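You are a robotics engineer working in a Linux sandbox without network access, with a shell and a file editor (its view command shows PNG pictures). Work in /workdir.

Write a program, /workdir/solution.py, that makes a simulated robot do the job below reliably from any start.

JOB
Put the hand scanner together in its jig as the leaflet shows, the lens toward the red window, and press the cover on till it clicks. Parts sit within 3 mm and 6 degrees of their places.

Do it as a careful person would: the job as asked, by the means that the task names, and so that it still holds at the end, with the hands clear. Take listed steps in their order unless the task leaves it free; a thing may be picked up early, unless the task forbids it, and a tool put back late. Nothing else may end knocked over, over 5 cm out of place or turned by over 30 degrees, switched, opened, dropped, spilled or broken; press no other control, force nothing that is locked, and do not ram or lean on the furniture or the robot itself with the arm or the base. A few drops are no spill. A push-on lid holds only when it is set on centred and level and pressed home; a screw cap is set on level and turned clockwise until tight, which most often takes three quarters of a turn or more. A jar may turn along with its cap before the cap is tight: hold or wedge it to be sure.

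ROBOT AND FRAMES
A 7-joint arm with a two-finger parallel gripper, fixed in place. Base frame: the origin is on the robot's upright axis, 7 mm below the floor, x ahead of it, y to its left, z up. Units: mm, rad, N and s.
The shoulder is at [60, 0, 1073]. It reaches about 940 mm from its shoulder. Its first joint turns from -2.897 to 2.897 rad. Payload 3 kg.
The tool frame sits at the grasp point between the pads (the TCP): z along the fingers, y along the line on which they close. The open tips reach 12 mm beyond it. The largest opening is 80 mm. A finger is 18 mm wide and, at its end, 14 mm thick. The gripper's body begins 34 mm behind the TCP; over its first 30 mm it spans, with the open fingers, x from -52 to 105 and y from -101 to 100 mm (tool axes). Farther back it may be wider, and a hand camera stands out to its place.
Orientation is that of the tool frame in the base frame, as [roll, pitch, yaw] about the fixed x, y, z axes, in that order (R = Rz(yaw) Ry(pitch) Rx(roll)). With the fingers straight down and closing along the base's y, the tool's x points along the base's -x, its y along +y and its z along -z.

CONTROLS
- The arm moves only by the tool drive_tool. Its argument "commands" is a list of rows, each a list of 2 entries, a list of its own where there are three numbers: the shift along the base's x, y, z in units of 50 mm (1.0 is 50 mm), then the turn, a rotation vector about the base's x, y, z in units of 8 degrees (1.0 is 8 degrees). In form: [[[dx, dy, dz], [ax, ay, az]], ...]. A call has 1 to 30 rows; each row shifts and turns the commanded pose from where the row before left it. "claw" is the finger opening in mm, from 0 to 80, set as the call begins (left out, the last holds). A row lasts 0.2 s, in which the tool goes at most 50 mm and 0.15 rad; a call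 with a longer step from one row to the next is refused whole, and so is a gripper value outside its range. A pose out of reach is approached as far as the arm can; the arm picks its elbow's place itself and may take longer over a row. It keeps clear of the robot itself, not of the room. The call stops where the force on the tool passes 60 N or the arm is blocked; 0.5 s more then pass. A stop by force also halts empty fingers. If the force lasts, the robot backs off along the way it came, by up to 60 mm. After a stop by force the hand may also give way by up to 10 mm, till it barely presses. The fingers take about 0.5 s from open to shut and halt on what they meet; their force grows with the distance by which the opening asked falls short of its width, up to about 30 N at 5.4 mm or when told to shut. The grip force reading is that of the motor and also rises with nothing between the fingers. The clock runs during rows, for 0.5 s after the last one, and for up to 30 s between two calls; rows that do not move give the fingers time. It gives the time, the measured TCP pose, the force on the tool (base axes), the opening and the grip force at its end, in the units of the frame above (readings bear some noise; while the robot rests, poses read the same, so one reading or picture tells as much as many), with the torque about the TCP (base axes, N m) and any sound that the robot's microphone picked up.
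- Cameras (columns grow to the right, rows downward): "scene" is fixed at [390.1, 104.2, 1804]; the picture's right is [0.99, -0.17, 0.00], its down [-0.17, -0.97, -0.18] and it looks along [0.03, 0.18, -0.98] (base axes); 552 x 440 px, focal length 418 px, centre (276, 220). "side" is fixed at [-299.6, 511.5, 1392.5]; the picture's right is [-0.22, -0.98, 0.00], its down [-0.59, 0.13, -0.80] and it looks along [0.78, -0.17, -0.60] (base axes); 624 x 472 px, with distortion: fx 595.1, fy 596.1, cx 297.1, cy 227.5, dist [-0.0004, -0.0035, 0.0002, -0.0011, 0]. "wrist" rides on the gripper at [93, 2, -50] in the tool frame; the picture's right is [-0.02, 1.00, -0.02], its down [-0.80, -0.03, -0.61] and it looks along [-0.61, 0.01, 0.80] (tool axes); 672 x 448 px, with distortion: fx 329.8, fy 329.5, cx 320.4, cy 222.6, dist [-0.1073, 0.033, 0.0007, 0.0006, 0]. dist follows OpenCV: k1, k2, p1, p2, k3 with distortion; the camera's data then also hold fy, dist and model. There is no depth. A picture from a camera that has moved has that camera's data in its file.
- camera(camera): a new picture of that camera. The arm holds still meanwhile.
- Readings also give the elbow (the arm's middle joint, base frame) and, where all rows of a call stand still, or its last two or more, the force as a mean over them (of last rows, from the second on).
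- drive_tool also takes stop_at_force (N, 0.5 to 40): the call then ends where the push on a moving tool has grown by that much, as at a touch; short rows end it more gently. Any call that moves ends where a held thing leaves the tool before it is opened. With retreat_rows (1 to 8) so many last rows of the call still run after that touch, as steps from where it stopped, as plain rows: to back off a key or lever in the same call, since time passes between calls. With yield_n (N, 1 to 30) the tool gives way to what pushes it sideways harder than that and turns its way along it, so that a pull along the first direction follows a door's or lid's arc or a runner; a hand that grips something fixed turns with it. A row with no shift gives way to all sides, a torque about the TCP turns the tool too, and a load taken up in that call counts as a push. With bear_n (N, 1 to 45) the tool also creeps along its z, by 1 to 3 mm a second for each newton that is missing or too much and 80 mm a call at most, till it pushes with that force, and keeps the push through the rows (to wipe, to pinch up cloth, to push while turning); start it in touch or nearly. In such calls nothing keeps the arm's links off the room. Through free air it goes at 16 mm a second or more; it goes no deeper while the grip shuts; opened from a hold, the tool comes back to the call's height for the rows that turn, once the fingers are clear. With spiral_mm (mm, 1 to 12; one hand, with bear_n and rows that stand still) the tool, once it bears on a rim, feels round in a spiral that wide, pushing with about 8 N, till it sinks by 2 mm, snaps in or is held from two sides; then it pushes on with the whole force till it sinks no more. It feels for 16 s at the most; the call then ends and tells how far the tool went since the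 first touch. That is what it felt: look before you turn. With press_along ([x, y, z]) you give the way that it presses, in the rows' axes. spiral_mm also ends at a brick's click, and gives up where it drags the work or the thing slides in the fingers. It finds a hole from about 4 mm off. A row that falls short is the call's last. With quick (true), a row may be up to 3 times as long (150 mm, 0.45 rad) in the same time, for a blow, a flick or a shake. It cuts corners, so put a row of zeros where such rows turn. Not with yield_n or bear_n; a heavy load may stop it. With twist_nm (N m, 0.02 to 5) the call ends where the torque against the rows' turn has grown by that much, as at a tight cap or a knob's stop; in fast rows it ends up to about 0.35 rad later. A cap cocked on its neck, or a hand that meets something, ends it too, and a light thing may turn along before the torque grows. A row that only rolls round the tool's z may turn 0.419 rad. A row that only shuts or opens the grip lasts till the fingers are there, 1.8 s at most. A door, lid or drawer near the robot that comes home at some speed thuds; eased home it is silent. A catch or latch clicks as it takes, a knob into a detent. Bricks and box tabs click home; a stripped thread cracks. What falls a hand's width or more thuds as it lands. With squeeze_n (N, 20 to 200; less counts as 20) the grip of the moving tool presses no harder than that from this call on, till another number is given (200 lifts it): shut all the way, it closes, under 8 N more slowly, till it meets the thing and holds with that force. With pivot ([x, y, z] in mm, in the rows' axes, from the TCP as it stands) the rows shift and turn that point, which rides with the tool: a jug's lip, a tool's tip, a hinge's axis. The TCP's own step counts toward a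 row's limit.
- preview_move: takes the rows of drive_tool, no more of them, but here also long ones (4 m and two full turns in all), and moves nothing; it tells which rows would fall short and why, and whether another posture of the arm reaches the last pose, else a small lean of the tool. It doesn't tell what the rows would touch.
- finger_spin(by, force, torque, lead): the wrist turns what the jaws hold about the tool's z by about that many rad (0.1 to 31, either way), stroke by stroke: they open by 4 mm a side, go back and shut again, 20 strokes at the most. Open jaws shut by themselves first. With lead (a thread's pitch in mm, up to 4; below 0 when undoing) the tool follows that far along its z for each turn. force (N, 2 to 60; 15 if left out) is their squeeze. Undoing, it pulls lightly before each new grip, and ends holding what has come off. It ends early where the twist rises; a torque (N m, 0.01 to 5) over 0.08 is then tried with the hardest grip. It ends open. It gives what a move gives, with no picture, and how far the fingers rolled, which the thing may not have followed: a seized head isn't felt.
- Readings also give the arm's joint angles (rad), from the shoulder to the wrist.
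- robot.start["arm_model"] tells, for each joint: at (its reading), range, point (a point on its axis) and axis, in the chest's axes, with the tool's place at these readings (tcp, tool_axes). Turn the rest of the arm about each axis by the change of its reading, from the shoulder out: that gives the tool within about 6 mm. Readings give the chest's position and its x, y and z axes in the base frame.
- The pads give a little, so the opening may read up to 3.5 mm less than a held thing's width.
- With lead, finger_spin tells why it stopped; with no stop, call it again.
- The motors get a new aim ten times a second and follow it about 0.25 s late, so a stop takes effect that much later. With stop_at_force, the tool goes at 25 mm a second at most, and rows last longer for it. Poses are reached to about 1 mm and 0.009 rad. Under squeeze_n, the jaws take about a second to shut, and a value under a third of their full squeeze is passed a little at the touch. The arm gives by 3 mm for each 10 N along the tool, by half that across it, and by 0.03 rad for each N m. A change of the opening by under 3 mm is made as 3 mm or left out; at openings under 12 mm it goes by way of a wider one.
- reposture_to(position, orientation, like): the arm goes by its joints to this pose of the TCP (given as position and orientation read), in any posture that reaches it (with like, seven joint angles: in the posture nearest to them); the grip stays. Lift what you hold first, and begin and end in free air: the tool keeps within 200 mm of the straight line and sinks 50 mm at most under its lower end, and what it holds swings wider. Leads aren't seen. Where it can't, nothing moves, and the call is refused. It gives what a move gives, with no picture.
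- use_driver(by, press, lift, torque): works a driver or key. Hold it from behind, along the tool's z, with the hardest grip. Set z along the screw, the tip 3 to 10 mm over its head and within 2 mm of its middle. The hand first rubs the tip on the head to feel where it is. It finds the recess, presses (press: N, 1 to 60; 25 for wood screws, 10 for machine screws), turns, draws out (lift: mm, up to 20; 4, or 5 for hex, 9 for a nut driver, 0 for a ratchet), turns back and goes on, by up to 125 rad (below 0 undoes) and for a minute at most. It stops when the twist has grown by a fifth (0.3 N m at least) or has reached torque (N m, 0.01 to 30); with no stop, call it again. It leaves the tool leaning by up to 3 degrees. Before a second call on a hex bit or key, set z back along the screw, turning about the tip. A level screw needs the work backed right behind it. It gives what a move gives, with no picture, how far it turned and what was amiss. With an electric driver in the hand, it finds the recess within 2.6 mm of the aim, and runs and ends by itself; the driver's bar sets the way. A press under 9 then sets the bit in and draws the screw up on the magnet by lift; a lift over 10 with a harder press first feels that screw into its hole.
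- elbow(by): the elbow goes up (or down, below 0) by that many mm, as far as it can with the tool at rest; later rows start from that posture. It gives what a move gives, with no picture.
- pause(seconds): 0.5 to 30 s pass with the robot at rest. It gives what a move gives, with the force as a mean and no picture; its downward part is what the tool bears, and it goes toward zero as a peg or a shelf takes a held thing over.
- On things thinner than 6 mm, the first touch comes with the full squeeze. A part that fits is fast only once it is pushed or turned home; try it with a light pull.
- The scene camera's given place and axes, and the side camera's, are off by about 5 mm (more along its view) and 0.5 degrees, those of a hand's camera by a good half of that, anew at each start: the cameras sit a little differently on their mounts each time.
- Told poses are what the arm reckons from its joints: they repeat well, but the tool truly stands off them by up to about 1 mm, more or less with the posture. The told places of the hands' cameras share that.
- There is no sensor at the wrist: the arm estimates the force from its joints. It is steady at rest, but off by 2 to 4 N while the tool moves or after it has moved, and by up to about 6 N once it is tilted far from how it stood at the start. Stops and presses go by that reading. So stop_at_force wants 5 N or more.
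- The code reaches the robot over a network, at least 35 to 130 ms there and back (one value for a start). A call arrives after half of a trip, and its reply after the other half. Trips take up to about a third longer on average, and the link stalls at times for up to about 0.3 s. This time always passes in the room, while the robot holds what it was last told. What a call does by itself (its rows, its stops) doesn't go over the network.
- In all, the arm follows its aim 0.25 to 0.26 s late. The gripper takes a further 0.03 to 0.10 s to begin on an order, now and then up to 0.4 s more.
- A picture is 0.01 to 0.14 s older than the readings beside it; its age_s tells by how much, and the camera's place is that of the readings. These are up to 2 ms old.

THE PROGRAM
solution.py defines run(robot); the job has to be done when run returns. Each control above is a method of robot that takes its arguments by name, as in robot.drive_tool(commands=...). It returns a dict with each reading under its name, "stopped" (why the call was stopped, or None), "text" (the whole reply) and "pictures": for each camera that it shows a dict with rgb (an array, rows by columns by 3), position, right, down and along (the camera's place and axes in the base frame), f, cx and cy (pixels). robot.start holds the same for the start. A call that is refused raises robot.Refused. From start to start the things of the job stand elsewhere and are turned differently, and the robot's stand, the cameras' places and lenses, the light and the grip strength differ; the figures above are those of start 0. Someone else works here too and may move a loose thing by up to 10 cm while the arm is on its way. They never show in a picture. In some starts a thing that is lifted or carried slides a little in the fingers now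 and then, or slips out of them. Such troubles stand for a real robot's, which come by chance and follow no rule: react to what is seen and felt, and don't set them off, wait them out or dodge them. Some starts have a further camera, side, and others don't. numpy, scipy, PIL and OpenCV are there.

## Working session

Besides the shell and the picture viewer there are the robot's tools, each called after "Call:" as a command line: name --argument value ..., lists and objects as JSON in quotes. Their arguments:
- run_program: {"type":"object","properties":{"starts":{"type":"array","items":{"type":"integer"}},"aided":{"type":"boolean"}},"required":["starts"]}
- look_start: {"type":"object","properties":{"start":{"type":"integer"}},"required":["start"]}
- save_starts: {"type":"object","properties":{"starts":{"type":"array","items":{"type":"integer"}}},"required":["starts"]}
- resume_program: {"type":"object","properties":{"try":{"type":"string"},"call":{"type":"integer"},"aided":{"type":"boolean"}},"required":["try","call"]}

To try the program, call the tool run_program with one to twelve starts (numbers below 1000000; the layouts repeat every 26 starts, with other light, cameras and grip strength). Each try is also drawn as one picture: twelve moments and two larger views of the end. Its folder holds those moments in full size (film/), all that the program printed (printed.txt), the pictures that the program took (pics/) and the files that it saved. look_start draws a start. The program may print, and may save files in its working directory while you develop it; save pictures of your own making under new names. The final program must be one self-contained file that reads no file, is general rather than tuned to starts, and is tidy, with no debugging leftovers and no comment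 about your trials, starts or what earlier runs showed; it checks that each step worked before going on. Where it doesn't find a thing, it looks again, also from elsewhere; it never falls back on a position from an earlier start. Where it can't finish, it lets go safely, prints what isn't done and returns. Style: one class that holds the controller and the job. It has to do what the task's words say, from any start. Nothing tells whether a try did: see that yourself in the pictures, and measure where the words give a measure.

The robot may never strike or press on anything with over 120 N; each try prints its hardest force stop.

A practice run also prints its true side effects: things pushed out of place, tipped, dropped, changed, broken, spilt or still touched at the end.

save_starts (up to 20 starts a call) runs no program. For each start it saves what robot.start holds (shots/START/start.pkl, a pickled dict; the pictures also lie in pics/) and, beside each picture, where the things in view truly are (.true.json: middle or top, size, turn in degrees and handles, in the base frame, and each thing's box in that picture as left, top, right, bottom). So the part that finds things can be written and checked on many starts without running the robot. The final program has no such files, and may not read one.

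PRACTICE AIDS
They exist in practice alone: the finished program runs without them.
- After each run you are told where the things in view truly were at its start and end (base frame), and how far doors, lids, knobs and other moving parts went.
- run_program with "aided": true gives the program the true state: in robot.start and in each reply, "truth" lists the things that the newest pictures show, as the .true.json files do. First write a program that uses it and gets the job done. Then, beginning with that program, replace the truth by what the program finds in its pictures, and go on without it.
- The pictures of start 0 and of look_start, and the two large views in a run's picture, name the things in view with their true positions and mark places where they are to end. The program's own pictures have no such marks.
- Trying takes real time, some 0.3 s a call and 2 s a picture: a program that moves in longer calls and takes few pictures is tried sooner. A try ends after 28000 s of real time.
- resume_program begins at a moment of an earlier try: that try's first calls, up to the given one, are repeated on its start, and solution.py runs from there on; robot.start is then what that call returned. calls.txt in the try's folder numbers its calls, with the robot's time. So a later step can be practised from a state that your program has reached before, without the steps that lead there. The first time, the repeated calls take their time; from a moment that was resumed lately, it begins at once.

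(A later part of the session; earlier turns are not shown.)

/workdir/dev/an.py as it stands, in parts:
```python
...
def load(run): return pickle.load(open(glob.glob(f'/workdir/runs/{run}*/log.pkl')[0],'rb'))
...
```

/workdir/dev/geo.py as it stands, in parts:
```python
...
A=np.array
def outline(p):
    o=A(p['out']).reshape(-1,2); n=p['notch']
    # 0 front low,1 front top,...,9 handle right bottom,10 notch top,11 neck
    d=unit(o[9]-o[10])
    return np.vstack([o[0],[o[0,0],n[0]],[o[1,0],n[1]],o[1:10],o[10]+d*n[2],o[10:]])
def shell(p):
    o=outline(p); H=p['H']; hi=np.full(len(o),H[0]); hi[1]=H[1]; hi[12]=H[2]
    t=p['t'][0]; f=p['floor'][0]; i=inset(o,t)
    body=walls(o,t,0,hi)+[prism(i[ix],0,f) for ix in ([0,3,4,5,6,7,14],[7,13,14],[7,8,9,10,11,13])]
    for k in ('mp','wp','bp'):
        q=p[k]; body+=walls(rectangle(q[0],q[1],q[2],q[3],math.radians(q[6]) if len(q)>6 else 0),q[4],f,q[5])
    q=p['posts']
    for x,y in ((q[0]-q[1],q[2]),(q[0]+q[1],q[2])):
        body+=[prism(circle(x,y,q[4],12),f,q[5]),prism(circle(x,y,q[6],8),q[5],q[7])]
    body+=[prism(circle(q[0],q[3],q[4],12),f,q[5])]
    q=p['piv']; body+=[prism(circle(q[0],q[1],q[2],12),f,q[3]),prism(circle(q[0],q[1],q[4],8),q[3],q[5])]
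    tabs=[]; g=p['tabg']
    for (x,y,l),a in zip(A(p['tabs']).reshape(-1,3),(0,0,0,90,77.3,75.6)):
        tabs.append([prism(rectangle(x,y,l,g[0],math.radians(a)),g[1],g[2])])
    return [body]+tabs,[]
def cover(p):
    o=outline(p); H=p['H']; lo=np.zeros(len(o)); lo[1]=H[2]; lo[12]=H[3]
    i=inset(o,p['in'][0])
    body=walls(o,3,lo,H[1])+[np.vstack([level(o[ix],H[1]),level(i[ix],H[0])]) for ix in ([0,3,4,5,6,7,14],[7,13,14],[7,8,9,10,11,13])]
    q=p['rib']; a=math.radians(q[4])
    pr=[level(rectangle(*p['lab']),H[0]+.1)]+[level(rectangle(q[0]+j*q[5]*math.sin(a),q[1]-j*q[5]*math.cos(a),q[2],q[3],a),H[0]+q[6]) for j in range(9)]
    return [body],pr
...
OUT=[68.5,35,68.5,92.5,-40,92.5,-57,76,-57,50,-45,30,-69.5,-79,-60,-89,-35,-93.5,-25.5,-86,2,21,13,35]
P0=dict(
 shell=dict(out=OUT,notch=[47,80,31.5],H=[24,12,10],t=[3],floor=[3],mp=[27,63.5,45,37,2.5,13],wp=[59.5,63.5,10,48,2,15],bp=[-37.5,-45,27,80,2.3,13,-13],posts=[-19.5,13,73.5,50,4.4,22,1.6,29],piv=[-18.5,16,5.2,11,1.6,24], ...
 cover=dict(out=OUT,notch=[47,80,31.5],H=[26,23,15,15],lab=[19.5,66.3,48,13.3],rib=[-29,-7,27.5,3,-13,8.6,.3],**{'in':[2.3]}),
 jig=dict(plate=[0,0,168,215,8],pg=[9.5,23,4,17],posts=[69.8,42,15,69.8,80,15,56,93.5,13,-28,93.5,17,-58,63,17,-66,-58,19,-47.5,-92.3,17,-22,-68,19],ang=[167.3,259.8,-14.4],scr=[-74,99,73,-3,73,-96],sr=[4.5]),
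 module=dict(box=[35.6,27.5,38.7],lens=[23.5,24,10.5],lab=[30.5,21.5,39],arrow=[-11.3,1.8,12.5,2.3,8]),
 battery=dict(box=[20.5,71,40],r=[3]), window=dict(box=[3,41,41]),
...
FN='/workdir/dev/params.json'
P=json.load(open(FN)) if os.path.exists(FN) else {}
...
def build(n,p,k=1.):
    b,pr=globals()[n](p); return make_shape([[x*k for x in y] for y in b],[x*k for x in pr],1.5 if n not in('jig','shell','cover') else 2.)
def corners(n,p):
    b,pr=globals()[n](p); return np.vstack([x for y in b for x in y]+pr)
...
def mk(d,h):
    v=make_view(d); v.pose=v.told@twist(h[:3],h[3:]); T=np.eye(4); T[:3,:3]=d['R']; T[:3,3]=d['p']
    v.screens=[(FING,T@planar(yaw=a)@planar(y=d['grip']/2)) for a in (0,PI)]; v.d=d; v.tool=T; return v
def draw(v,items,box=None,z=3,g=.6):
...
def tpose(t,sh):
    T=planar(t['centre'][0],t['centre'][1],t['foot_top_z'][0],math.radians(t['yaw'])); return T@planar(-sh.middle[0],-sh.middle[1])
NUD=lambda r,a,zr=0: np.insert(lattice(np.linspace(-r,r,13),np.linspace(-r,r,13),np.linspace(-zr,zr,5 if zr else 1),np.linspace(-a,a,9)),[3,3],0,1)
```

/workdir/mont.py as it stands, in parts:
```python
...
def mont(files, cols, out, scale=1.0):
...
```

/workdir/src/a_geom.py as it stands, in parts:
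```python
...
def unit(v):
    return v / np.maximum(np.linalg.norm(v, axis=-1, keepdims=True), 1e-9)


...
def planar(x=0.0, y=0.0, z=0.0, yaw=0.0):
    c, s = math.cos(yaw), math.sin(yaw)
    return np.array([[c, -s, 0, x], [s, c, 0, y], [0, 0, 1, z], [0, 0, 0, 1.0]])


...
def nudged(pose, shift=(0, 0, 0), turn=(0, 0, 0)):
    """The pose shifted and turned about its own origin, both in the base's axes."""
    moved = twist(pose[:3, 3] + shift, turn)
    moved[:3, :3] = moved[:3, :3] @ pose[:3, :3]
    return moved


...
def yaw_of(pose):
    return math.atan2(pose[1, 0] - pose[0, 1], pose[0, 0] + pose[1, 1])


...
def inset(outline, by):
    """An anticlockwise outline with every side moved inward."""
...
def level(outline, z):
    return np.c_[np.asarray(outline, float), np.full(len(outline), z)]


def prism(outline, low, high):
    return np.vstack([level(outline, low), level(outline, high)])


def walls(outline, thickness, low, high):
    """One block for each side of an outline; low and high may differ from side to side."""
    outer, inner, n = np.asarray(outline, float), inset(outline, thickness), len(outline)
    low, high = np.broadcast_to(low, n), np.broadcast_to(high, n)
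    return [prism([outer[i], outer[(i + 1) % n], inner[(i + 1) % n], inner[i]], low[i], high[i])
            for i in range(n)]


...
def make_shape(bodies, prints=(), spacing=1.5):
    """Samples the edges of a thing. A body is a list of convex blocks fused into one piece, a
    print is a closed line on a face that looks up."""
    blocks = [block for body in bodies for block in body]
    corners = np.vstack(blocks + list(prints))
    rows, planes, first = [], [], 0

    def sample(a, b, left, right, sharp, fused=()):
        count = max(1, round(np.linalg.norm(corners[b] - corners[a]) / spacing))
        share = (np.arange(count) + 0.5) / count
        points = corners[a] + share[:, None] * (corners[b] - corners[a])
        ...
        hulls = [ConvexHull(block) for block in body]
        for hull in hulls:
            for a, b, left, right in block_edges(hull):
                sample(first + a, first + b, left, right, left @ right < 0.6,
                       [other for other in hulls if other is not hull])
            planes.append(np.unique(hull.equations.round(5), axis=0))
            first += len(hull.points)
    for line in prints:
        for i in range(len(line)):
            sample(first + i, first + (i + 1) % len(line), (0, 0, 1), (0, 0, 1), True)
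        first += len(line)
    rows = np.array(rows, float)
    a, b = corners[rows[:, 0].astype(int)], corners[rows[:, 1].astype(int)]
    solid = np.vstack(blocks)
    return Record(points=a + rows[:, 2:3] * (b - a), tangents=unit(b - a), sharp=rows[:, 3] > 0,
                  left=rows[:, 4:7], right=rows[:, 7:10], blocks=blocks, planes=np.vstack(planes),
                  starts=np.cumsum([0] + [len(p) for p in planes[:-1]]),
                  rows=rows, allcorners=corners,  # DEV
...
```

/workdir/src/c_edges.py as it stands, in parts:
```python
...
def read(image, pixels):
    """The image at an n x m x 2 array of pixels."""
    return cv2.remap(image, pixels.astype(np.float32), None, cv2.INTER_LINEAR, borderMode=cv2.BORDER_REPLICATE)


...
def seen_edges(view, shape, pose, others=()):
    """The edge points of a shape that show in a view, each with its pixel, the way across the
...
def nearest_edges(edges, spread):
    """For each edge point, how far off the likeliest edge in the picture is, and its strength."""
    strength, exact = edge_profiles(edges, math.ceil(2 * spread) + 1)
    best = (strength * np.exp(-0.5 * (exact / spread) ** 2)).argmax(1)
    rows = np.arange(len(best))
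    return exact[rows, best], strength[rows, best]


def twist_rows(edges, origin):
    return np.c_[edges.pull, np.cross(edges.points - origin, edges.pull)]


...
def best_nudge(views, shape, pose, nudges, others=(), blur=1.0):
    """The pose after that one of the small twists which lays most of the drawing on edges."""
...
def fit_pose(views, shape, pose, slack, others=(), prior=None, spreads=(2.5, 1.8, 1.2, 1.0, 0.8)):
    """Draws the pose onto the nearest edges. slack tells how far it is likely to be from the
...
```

View /workdir/v/a.png

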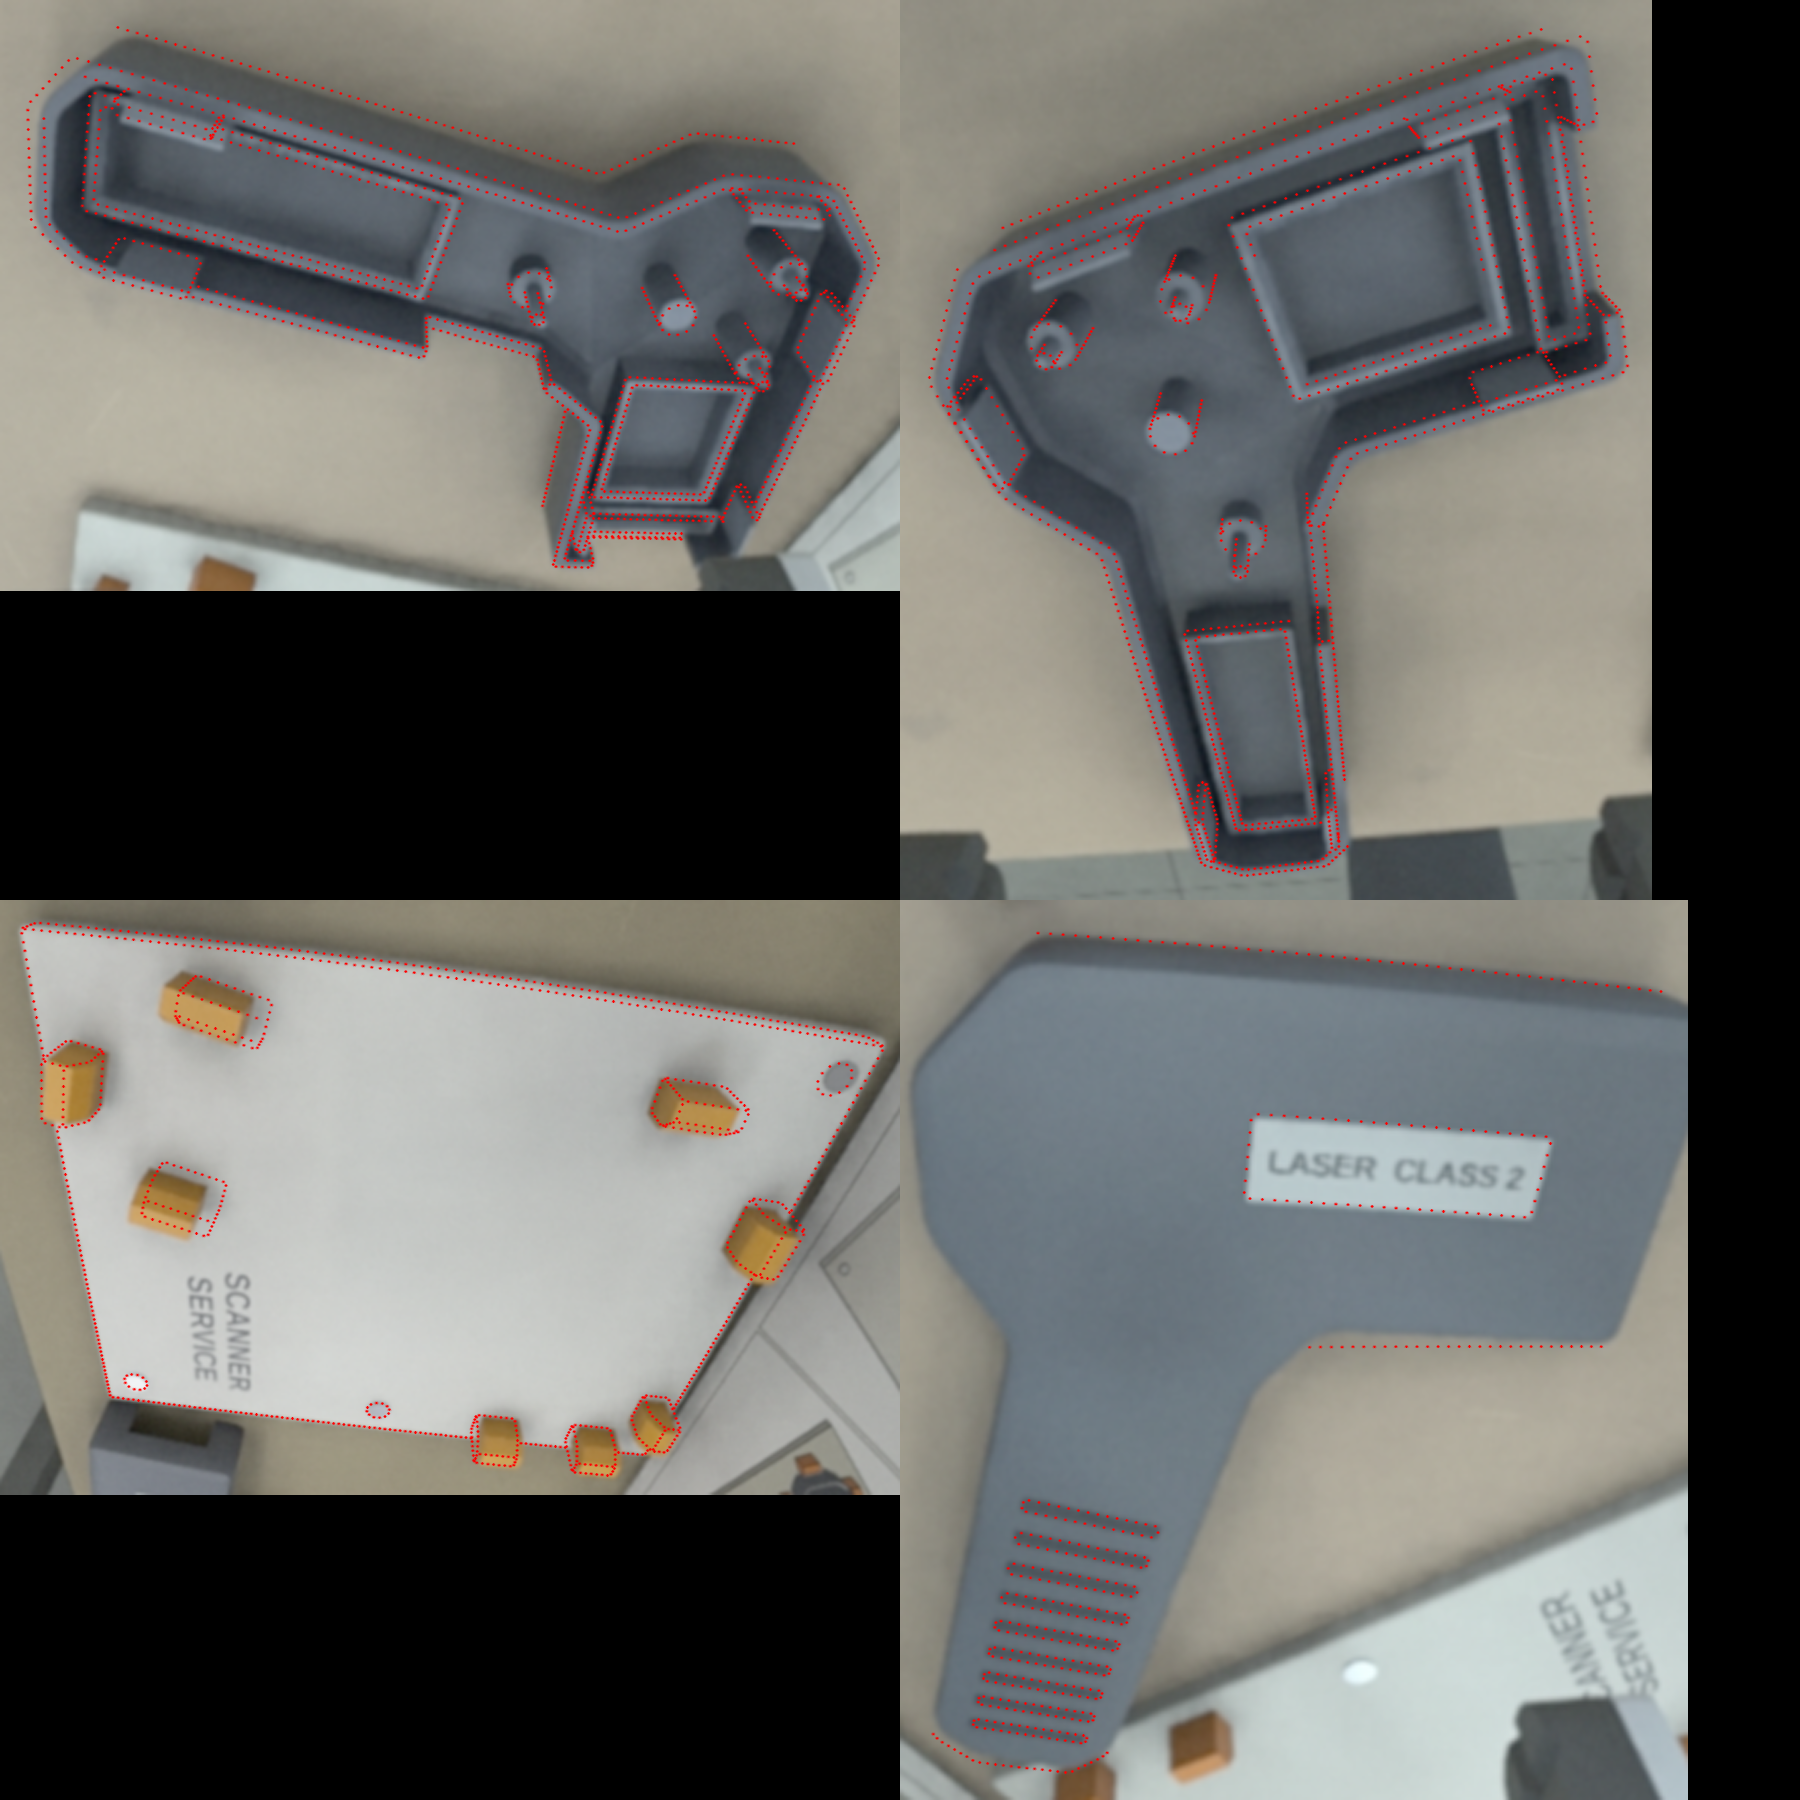

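```bash
cd /workdir/dev; python3 - <<'E'
import re
s=open('../src/a_geom.py').read()
s=s.replace('''def walls(outline, thickness, low, high):
    """One block for each side of an outline; low and high may differ from side to side."""
    outer, inner, n = np.asarray(outline, float), inset(outline, thickness), len(outline)
    low, high = np.broadcast_to(low, n), np.broadcast_to(high, n)
    return [prism([outer[i], outer[(i + 1) % n], inner[(i + 1) % n], inner[i]], low[i], high[i])
            for i in range(n)]
''','''def walls(outline, thickness, low, high, draft=0.0):
    """One block for each side of an outline. The height may differ from side to side, and the
    foot stands in by the draft."""
    count, blocks = len(outline), []
    for side, top in enumerate(np.broadcast_to(high, count)):
        ends = [side, (side + 1) % count]
        lean = draft * (np.max(high) - top) / (np.max(high) - low)
        rings = [(draft, low), (draft + thickness, low), (lean, top), (lean + thickness, top)]
        blocks.append(np.vstack([level(inset(outline, by)[ends], z) for by, z in rings]))
    return blocks
''')
s=s.replace('''        for i in range(len(line)):
            sample(first + i, first + (i + 1) % len(line), (0, 0, 1), (0, 0, 1), True)''','''        normal = unit(np.cross(line, np.roll(line, -1, 0)).sum(0))
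        for i in range(len(line)):
            sample(first + i, first + (i + 1) % len(line), normal, normal, True)''').replace("a closed line on a face that looks up","an anticlockwise line on a face")
open('../src/a_geom.py','w').write(s)
s=open('geo.py').read()
s=s.replace("i=inset(o,t)\n    body=walls(o,t,0,hi)","i=inset(o,t+p['in'][0]-.6)\n    body=walls(o,t,0,hi,p['in'][0])").replace("tabg=[2,16,30])","tabg=[2,16,30],**{'in':[2.3]})")
a=s.index("    o=outline(p); H=p['H']; lo="); b=s.index("    q=p['rib']")
s=s[:a]+'''    o=A(p['out']).reshape(-1,2); H=p['H']; i=inset(o,p['in'][0])
    body=[np.vstack([level(o[ix],0),level(i[ix],H[0])]) for ix in ([0,1,2,3,4,11],[4,5,10,11],[5,6,7,8,9,10])]
'''+s[b:]
s=s.replace("-66,-58,19,-47.5,-92.3,17,-22,-68,19","-67,-62,19,-47.5,-92.3,17,-22.5,-72,19").replace("69.8,42,15,69.8,80,15,56,93.5,13,-28,93.5,17,-58,63,17","69.8,44,15,69.8,83,15,56,93.5,13,-26.5,93.5,17,-58,63,17").replace("H=[24,12,10]","H=[25.5,12,10]")
open('geo.py','w').write(s)
E
cat > g2.py <<'E'
from geo import *
import scipy.sparse as sp
RUNS={'005':1.,'007':.988}
names=['jig','shell','cover','module','battery','window','board','trigger']
S=pickle.load(open('state.pkl','rb')) if os.path.exists('state.pkl') else None
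D={r:[d for d in load(r) if d['tag'] not in('leaf','f','all')] for r in RUNS}
if S is None:
    S={}
    for r,k in RUNS.items():
        h=np.load(f'h{r}.npy'); tr=D[r][-1]['truth']; S[r]=dict(h=h,k=k,z=tr['shell']['foot_top_z'][0],T={},dv=np.zeros((len(D[r]),6)))
        V=[mk(d,h) for d in D[r]]
        for n in names:
            sh=build(n,P[n],k)
            T=tpose(tr[n],sh) if n!='jig' else (planar(496.4,420.6,742.4,math.radians(-42.8)) if r=='007' else planar(482,453,733.7,math.radians(-40)))
            W=[v for v in V if np.linalg.norm(v.pose[:3,3]-T[:3,3])<300]
            if n=='jig': T=best_nudge(W,sh,T,NUD(20,.1),blur=4); T=best_nudge(W,sh,T,NUD(5,.03),blur=2)
            T=best_nudge(W,sh,T,NUD(2,.02)); T,m=fit_pose(W,sh,T,[3,3,.01,1e-4,1e-4,.1]); print(r,n,T[:3,3].round(1),round(math.degrees(yaw_of(T)),1),round(m,2),len(W)); S[r]['T'][n]=T
def flat(p): return np.concatenate([p[k] for k in p]).astype(float)
def unflat(p,x):
    o={};i=0
    for k in p: o[k]=[float(v) for v in x[i:i+len(p[k])]]; i+=len(p[k])
    return o
for spread in map(float,sys.argv[1:]):
    idx={}; N=0
    def al(k,n):
        global N; idx[k]=np.arange(N,N+n); N+=n
    for n in names: al(n,len(flat(P[n])))
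    for r in RUNS:
        al((r,'h'),6); al((r,'k'),1); al((r,'z'),1)
        for n in names: al((r,n),3)
        for i in range(len(D[r])): al((r,i),6)
    H=np.zeros((N,N)); b=np.zeros(N); dC={}
    def prior(ix,sig,res): H[ix,ix]+=1/np.square(sig); b[ix]+=res/np.square(sig)
    for n in names:
        x=flat(P[n]); c=corners(n,P[n]); dC[n]=np.stack([(corners(n,unflat(P[n],x+1e-4*e))-c)/1e-4 for e in np.eye(len(x))],-1)
        prior(idx[n],1.,flat(P0[n])-x)
    i1,i2=idx['shell'][:24],idx['cover'][:24]; w=1e4; e=A(P['cover']['out'])-A(P['shell']['out'])
    H[i1,i1]+=w;H[i2,i2]+=w;H[i1,i2]-=w;H[i2,i1]-=w;b[i1]+=w*e;b[i2]-=w*e
    prior(i1[[0,2,3,5]],.001,(A(OUT)-A(P['shell']['out']))[[0,2,3,5]])
    st={n:[0,0] for n in names}
    for r in RUNS:
        s=S[r]; V=[mk(d,s['h']) for d in D[r]]
        for i,v in enumerate(V):
            v.pose=nudged(v.pose,s['dv'][i,:3],s['dv'][i,3:]); prior(idx[r,i],A([.05]*3+[.0002]*3),-s['dv'][i])
        prior(idx[r,'h'],A([3]*3+[.006]*3),-s['h']); prior(idx[r,'k'],1e-6 if r=='005' else .1,0); prior(idx[r,'z'],1,0)
        for n in names:
            prior(idx[r,n],A([3,3,.1]),0)
            sh=build(n,P[n],s['k']); T=s['T'][n]; T[2,3]=s['z']+(4.2*s['k'] if n=='window' else 0)
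            for i,v in enumerate(V):
                if np.linalg.norm(v.pose[:3,3]-T[:3,3])>290: continue
                E=seen_edges(v,sh,T)
                if len(E.points)<20: continue
                off,stg=nearest_edges(E,spread); w=E.weight*stg/(1+(off/spread)**2)**2
                rw=sh.rows[E.index]; f=rw[:,2,None,None]; dP=(1-f)*dC[n][rw[:,0].astype(int)]+f*dC[n][rw[:,1].astype(int)]
                tw=twist_rows(E,T[:3,3]); cw=-twist_rows(E,v.pose[:3,3]); Rc=v.pose[:3,:3]
                J=np.c_[s['k']*np.einsum('ni,nip->np',E.pull@T[:3,:3],dP),tw[:,[0,1,5]],tw[:,2],(E.pull*(E.points-T[:3,3])).sum(1)/s['k'],cw[:,:3]@Rc,cw[:,3:]@Rc,cw]
                ix=np.r_[idx[n],idx[r,n],idx[r,'z'],idx[r,'k'],idx[r,'h'],idx[r,i]]
                H[np.ix_(ix,ix)]+=(J.T*w)@J; b[ix]+=J.T@(w*off)
                st[n][0]+=(E.weight*stg*np.exp(-.5*off**2)).sum(); st[n][1]+=E.weight.sum()
    x=np.linalg.solve(H,b)*1.3
    for n in names: P[n]=unflat(P[n],flat(P[n])+x[idx[n]])
    for r in RUNS:
        s=S[r]; s['h']=s['h']+x[idx[r,'h']]; s['k']+=x[idx[r,'k']][0]; s['z']+=x[idx[r,'z']][0]
        for n in names: q=x[idx[r,n]]; s['T'][n]=nudged(s['T'][n],[q[0],q[1],0],[0,0,q[2]])
        for i in range(len(D[r])): s['dv'][i]+=x[idx[r,i]]
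    print(spread,{n:round(float(a/b),2) for n,(a,b) in st.items()})
json.dump(P,open(FN,'w')); pickle.dump(S,open('state.pkl','wb'))
for r,s in S.items(): print(r,s['h'][:3].round(2),np.degrees(s['h'][3:]).round(2),s['k'],s['z'],s['dv'].std(0).round(4))
for n in names: print(n,{k:[round(x,1) for x in v] for k,v in P[n].items()})
E
time python3 g2.py 3 3 3 2.5 2 2 2 1.5 1.5 1.5 1 1 1 1 | tail -n 42 | cut -c1-900
```

```text
005 jig [502.3 443.5 733.7] -40.4 0.44 21
005 shell [351.2 543.6 734. ] -25.3 0.51 23
005 cover [612.5 337.7 734. ] -164.1 0.57 27
005 module [779.5 288.5 734. ] -57.7 0.65 20
005 battery [387.5 731.8 734. ] -1.4 0.65 14
005 window [693.7 227.4 738. ] 52.0 0.67 26
005 board [861.7 300.1 734. ] 24.7 0.71 16
005 trigger [231.2 670.3 734. ] 84.0 0.73 17
007 jig [496.4 420.5 742.4] -42.8 0.52 11
007 shell [337.1 528.4 742. ] 163.9 0.46 14
007 cover [601.  283.2 742. ] 129.3 0.48 13
007 module [791.  168.9 742. ] 171.4 0.48 8
007 battery [230.4 637.4 742. ] 31.5 0.45 10
007 window [659.1 184.9 746. ] 48.8 0.65 10
007 board [715.3  73.7 742. ] 136.7 0.67 9
007 trigger [235.  734.3 742. ] -31.9 0.49 7
3.0 {'jig': 0.47, 'shell': 0.49, 'cover': 0.55, 'module': 0.62, 'battery': 0.52, 'window': 0.66, 'board': 0.69, 'trigger': 0.65}
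3.0 {'jig': 0.64, 'shell': 0.6, 'cover': 0.74, 'module': 0.74, 'battery': 0.86, 'window': 0.76, 'board': 0.83, 'trigger': 0.8}
3.0 {'jig': 0.7, 'shell': 0.65, 'cover': 0.78, 'module': 0.75, 'battery': 0.89, 'window': 0.76, 'board': 0.84, 'trigger': 0.81}
2.5 {'jig': 0.73, 'shell': 0.69, 'cover': 0.79, 'module': 0.75, 'battery': 0.88, 'window': 0.76, 'board': 0.84, 'trigger': 0.81}
2.0 {'jig': 0.74, 'shell': 0.71, 'cover': 0.8, 'module': 0.75, 'battery': 0.88, 'window': 0.76, 'board': 0.84, 'trigger': 0.8}
2.0 {'jig': 0.74, 'shell': 0.72, 'cover': 0.8, 'module': 0.75, 'battery': 0.88, 'window': 0.76, 'board': 0.84, 'trigger': 0.8}
2.0 {'jig': 0.74, 'shell': 0.72, 'cover': 0.8, 'module': 0.75, 'battery': 0.88, 'window': 0.76, 'board': 0.84, 'trigger': 0.8}
1.5 {'jig': 0.74, 'shell': 0.73, 'cover': 0.8, 'module': 0.75, 'battery': 0.89, 'window': 0.76, 'board': 0.84, 'trigger': 0.8}
1.5 {'jig': 0.74, 'shell': 0.73, 'cover': 0.8, 'module': 0.75, 'battery': 0.88, 'window': 0.76, 'board': 0.84, 'trigger': 0.8}
1.5 {'jig': 0.74, 'shell': 0.73, 'cover': 0.8, 'module': 0.75, 'battery': 0.88, 'window': 0.76, 'board': 0.84, 'trigger': 0.81}
1.0 {'jig': 0.74, 'shell': 0.73, 'cover': 0.8, 'module': 0.75, 'battery': 0.88, 'window': 0.76, 'board': 0.84, 'trigger': 0.81}
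1.0 {'jig': 0.74, 'shell': 0.72, 'cover': 0.8, 'module': 0.74, 'battery': 0.88, 'window': 0.76, 'board': 0.84, 'trigger': 0.8}
1.0 {'jig': 0.74, 'shell': 0.72, 'cover': 0.8, 'module': 0.74, 'battery': 0.88, 'window': 0.76, 'board': 0.84, 'trigger': 0.8}
1.0 {'jig': 0.73, 'shell': 0.72, 'cover': 0.8, 'module': 0.74, 'battery': 0.88, 'window': 0.76, 'board': 0.84, 'trigger': 0.8}
005 [ 1.71  3.57 -3.69] [-0.2  -0.04 -0.08] 0.9999998838035546 734.8256742269413 [0.0467 0.0707 0.0573 0.0002 0.0002 0.0002]
007 [-2.78  0.11 -1.96] [-0.07  0.    0.2 ] 0.9887269580496852 742.8090350291649 [0.0943 0.0842 0.0712 0.0003 0.0002 0.0004]
jig {'plate': [-0.4, 0.2, 169.3, 216.4, 7.0], 'pg': [9.6, 22.7, 3.2, 17.8], 'posts': [69.4, 43.8, 14.3, 69.4, 81.5, 14.3, 57.6, 92.7, 12.8, -25.8, 92.8, 16.1, -57.5, 61.6, 15.3, -66.8, -61.5, 18.3, -48.0, -91.0, 15.8, -20.1, -72.6, 17.5], 'ang': [166.6, 256.5, -13.6], 'scr': [-74.7, 100.7, 71.6, -2.4, 71.4, -95.1], 'sr': [4.5]}
shell {'out': [68.5, 34.6, 68.5, 92.5, -38.8, 92.5, -56.2, 75.3, -56.2, 49.9, -43.4, 30.0, -69.1, -75.4, -60.0, -86.0, -34.8, -92.2, -24.1, -83.9, 2.1, 21.1, 12.3, 34.4], 'notch': [47.3, 79.7, 31.2], 'H': [24.8, 12.1, 9.9], 't': [3.3], 'floor': [1.1], 'mp': [27.7, 63.5, 44.8, 36.1, 2.1, 14.3], 'wp': [60.0, 63.5, 10.4, 47.8, 1.8, 13.3], 'bp': [-38.0, -44.6, 28.9, 79.5, 3.7, 12.1, -13.7], 'posts': [-19.6, 12.9, 74.3, 50.6, 4.4, 20.6, 1.4, 29.0], 'piv': [-18.4, 17.1, 5.4, 10.7, 2.1, 24.4], 'tabs': [-17.5, 87.8, 17.4, 47.0, 87.7, 13.3, 47.4, 39.3, 13.5, -51.4, 62.5, 15.8, -60.0, -59.1, 18.5, -25.1, -67.7, 15.4], 'tabg': [2.9, 15.9, 31.2], 'in': [1.1]}
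cover {'out': [68.5, 34.6, 68.5, 92.5, -38.8, 92.5, -56.2, 75.3, -56.2, 49.9, -43.4, 30.0, -69.1, -75.4, -60.0, -86.0, -34.8, -92.2, -24.1, -83.9, 2.1, 21.1, 12.3, 34.4], 'notch': [47.0, 80.0, 31.5], 'H': [23.8, 23.0, 15.0, 15.0], 'lab': [19.5, 65.0, 47.7, 13.2], 'rib': [-28.7, -7.0, 28.1, 3.6, -13.8, 8.6, 1.4], 'in': [1.2]}
module {'box': [35.9, 27.3, 37.4], 'lens': [23.6, 24.1, 9.5], 'lab': [29.9, 21.3, 38.3], 'arrow': [-11.4, 1.5, 12.5, 2.5, 8.2]}
battery {'box': [20.3, 70.4, 38.5], 'r': [3.4]}
window {'box': [3.0, 40.4, 39.9]}
board {'box': [39.1, 36.7, 1.2], 'cyl': [0.1, -2.2, 7.3, 16.1, 1.4], 'hole': [12.9, 11.8, 2.7], 'chips': [0.0, 12.9, 11.2, 6.9, -13.4, -9.6, 7.9, 11.1, 13.0, -1.7, 4.7, 9.8, 14.1, -12.9, 6.7, 6.7], 'ch': [1.1]}
trigger {'eye': [7.0, 2.5], 'H': [25.8], 'blade': [0.9, 4.2, 28.6, 4.7, 31.5, -18.0, 8.6, -18.1]}
real	0m32.094s
user	0m49.235s
sys	0m0.959s
```

```bash
cd /workdir/dev; cat > g3.py <<'E'
from geo import *
S=pickle.load(open('state.pkl','rb')); D={r:load(r) for r in S}
def one(r,i,n,z): s=S[r]; return draw(mk(D[r][i],s['h']),[(build(n,P[n],s['k']),s['T'][n])],z=z)
mont([one('005',19,'shell',950),one('005',21,'shell',950)],2,'../v/a.png')
mont([one(*a,310) for a in (('005',10,'trigger'),('005',52,'module'),('005',49,'module'),('005',39,'window'),('007',4,'battery'),('007',21,'board'))],6,'../v/b.png')
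a,b=cv2.imread('../v/a.png'),cv2.imread('../v/b.png'); w=max(a.shape[1],b.shape[1])
cv2.imwrite('../v/a.png',np.vstack([np.pad(x,((0,0),(0,w-x.shape[1]),(0,0))) for x in (a,b)]))
E
python3 g3.py
```

```text
(no output)
```

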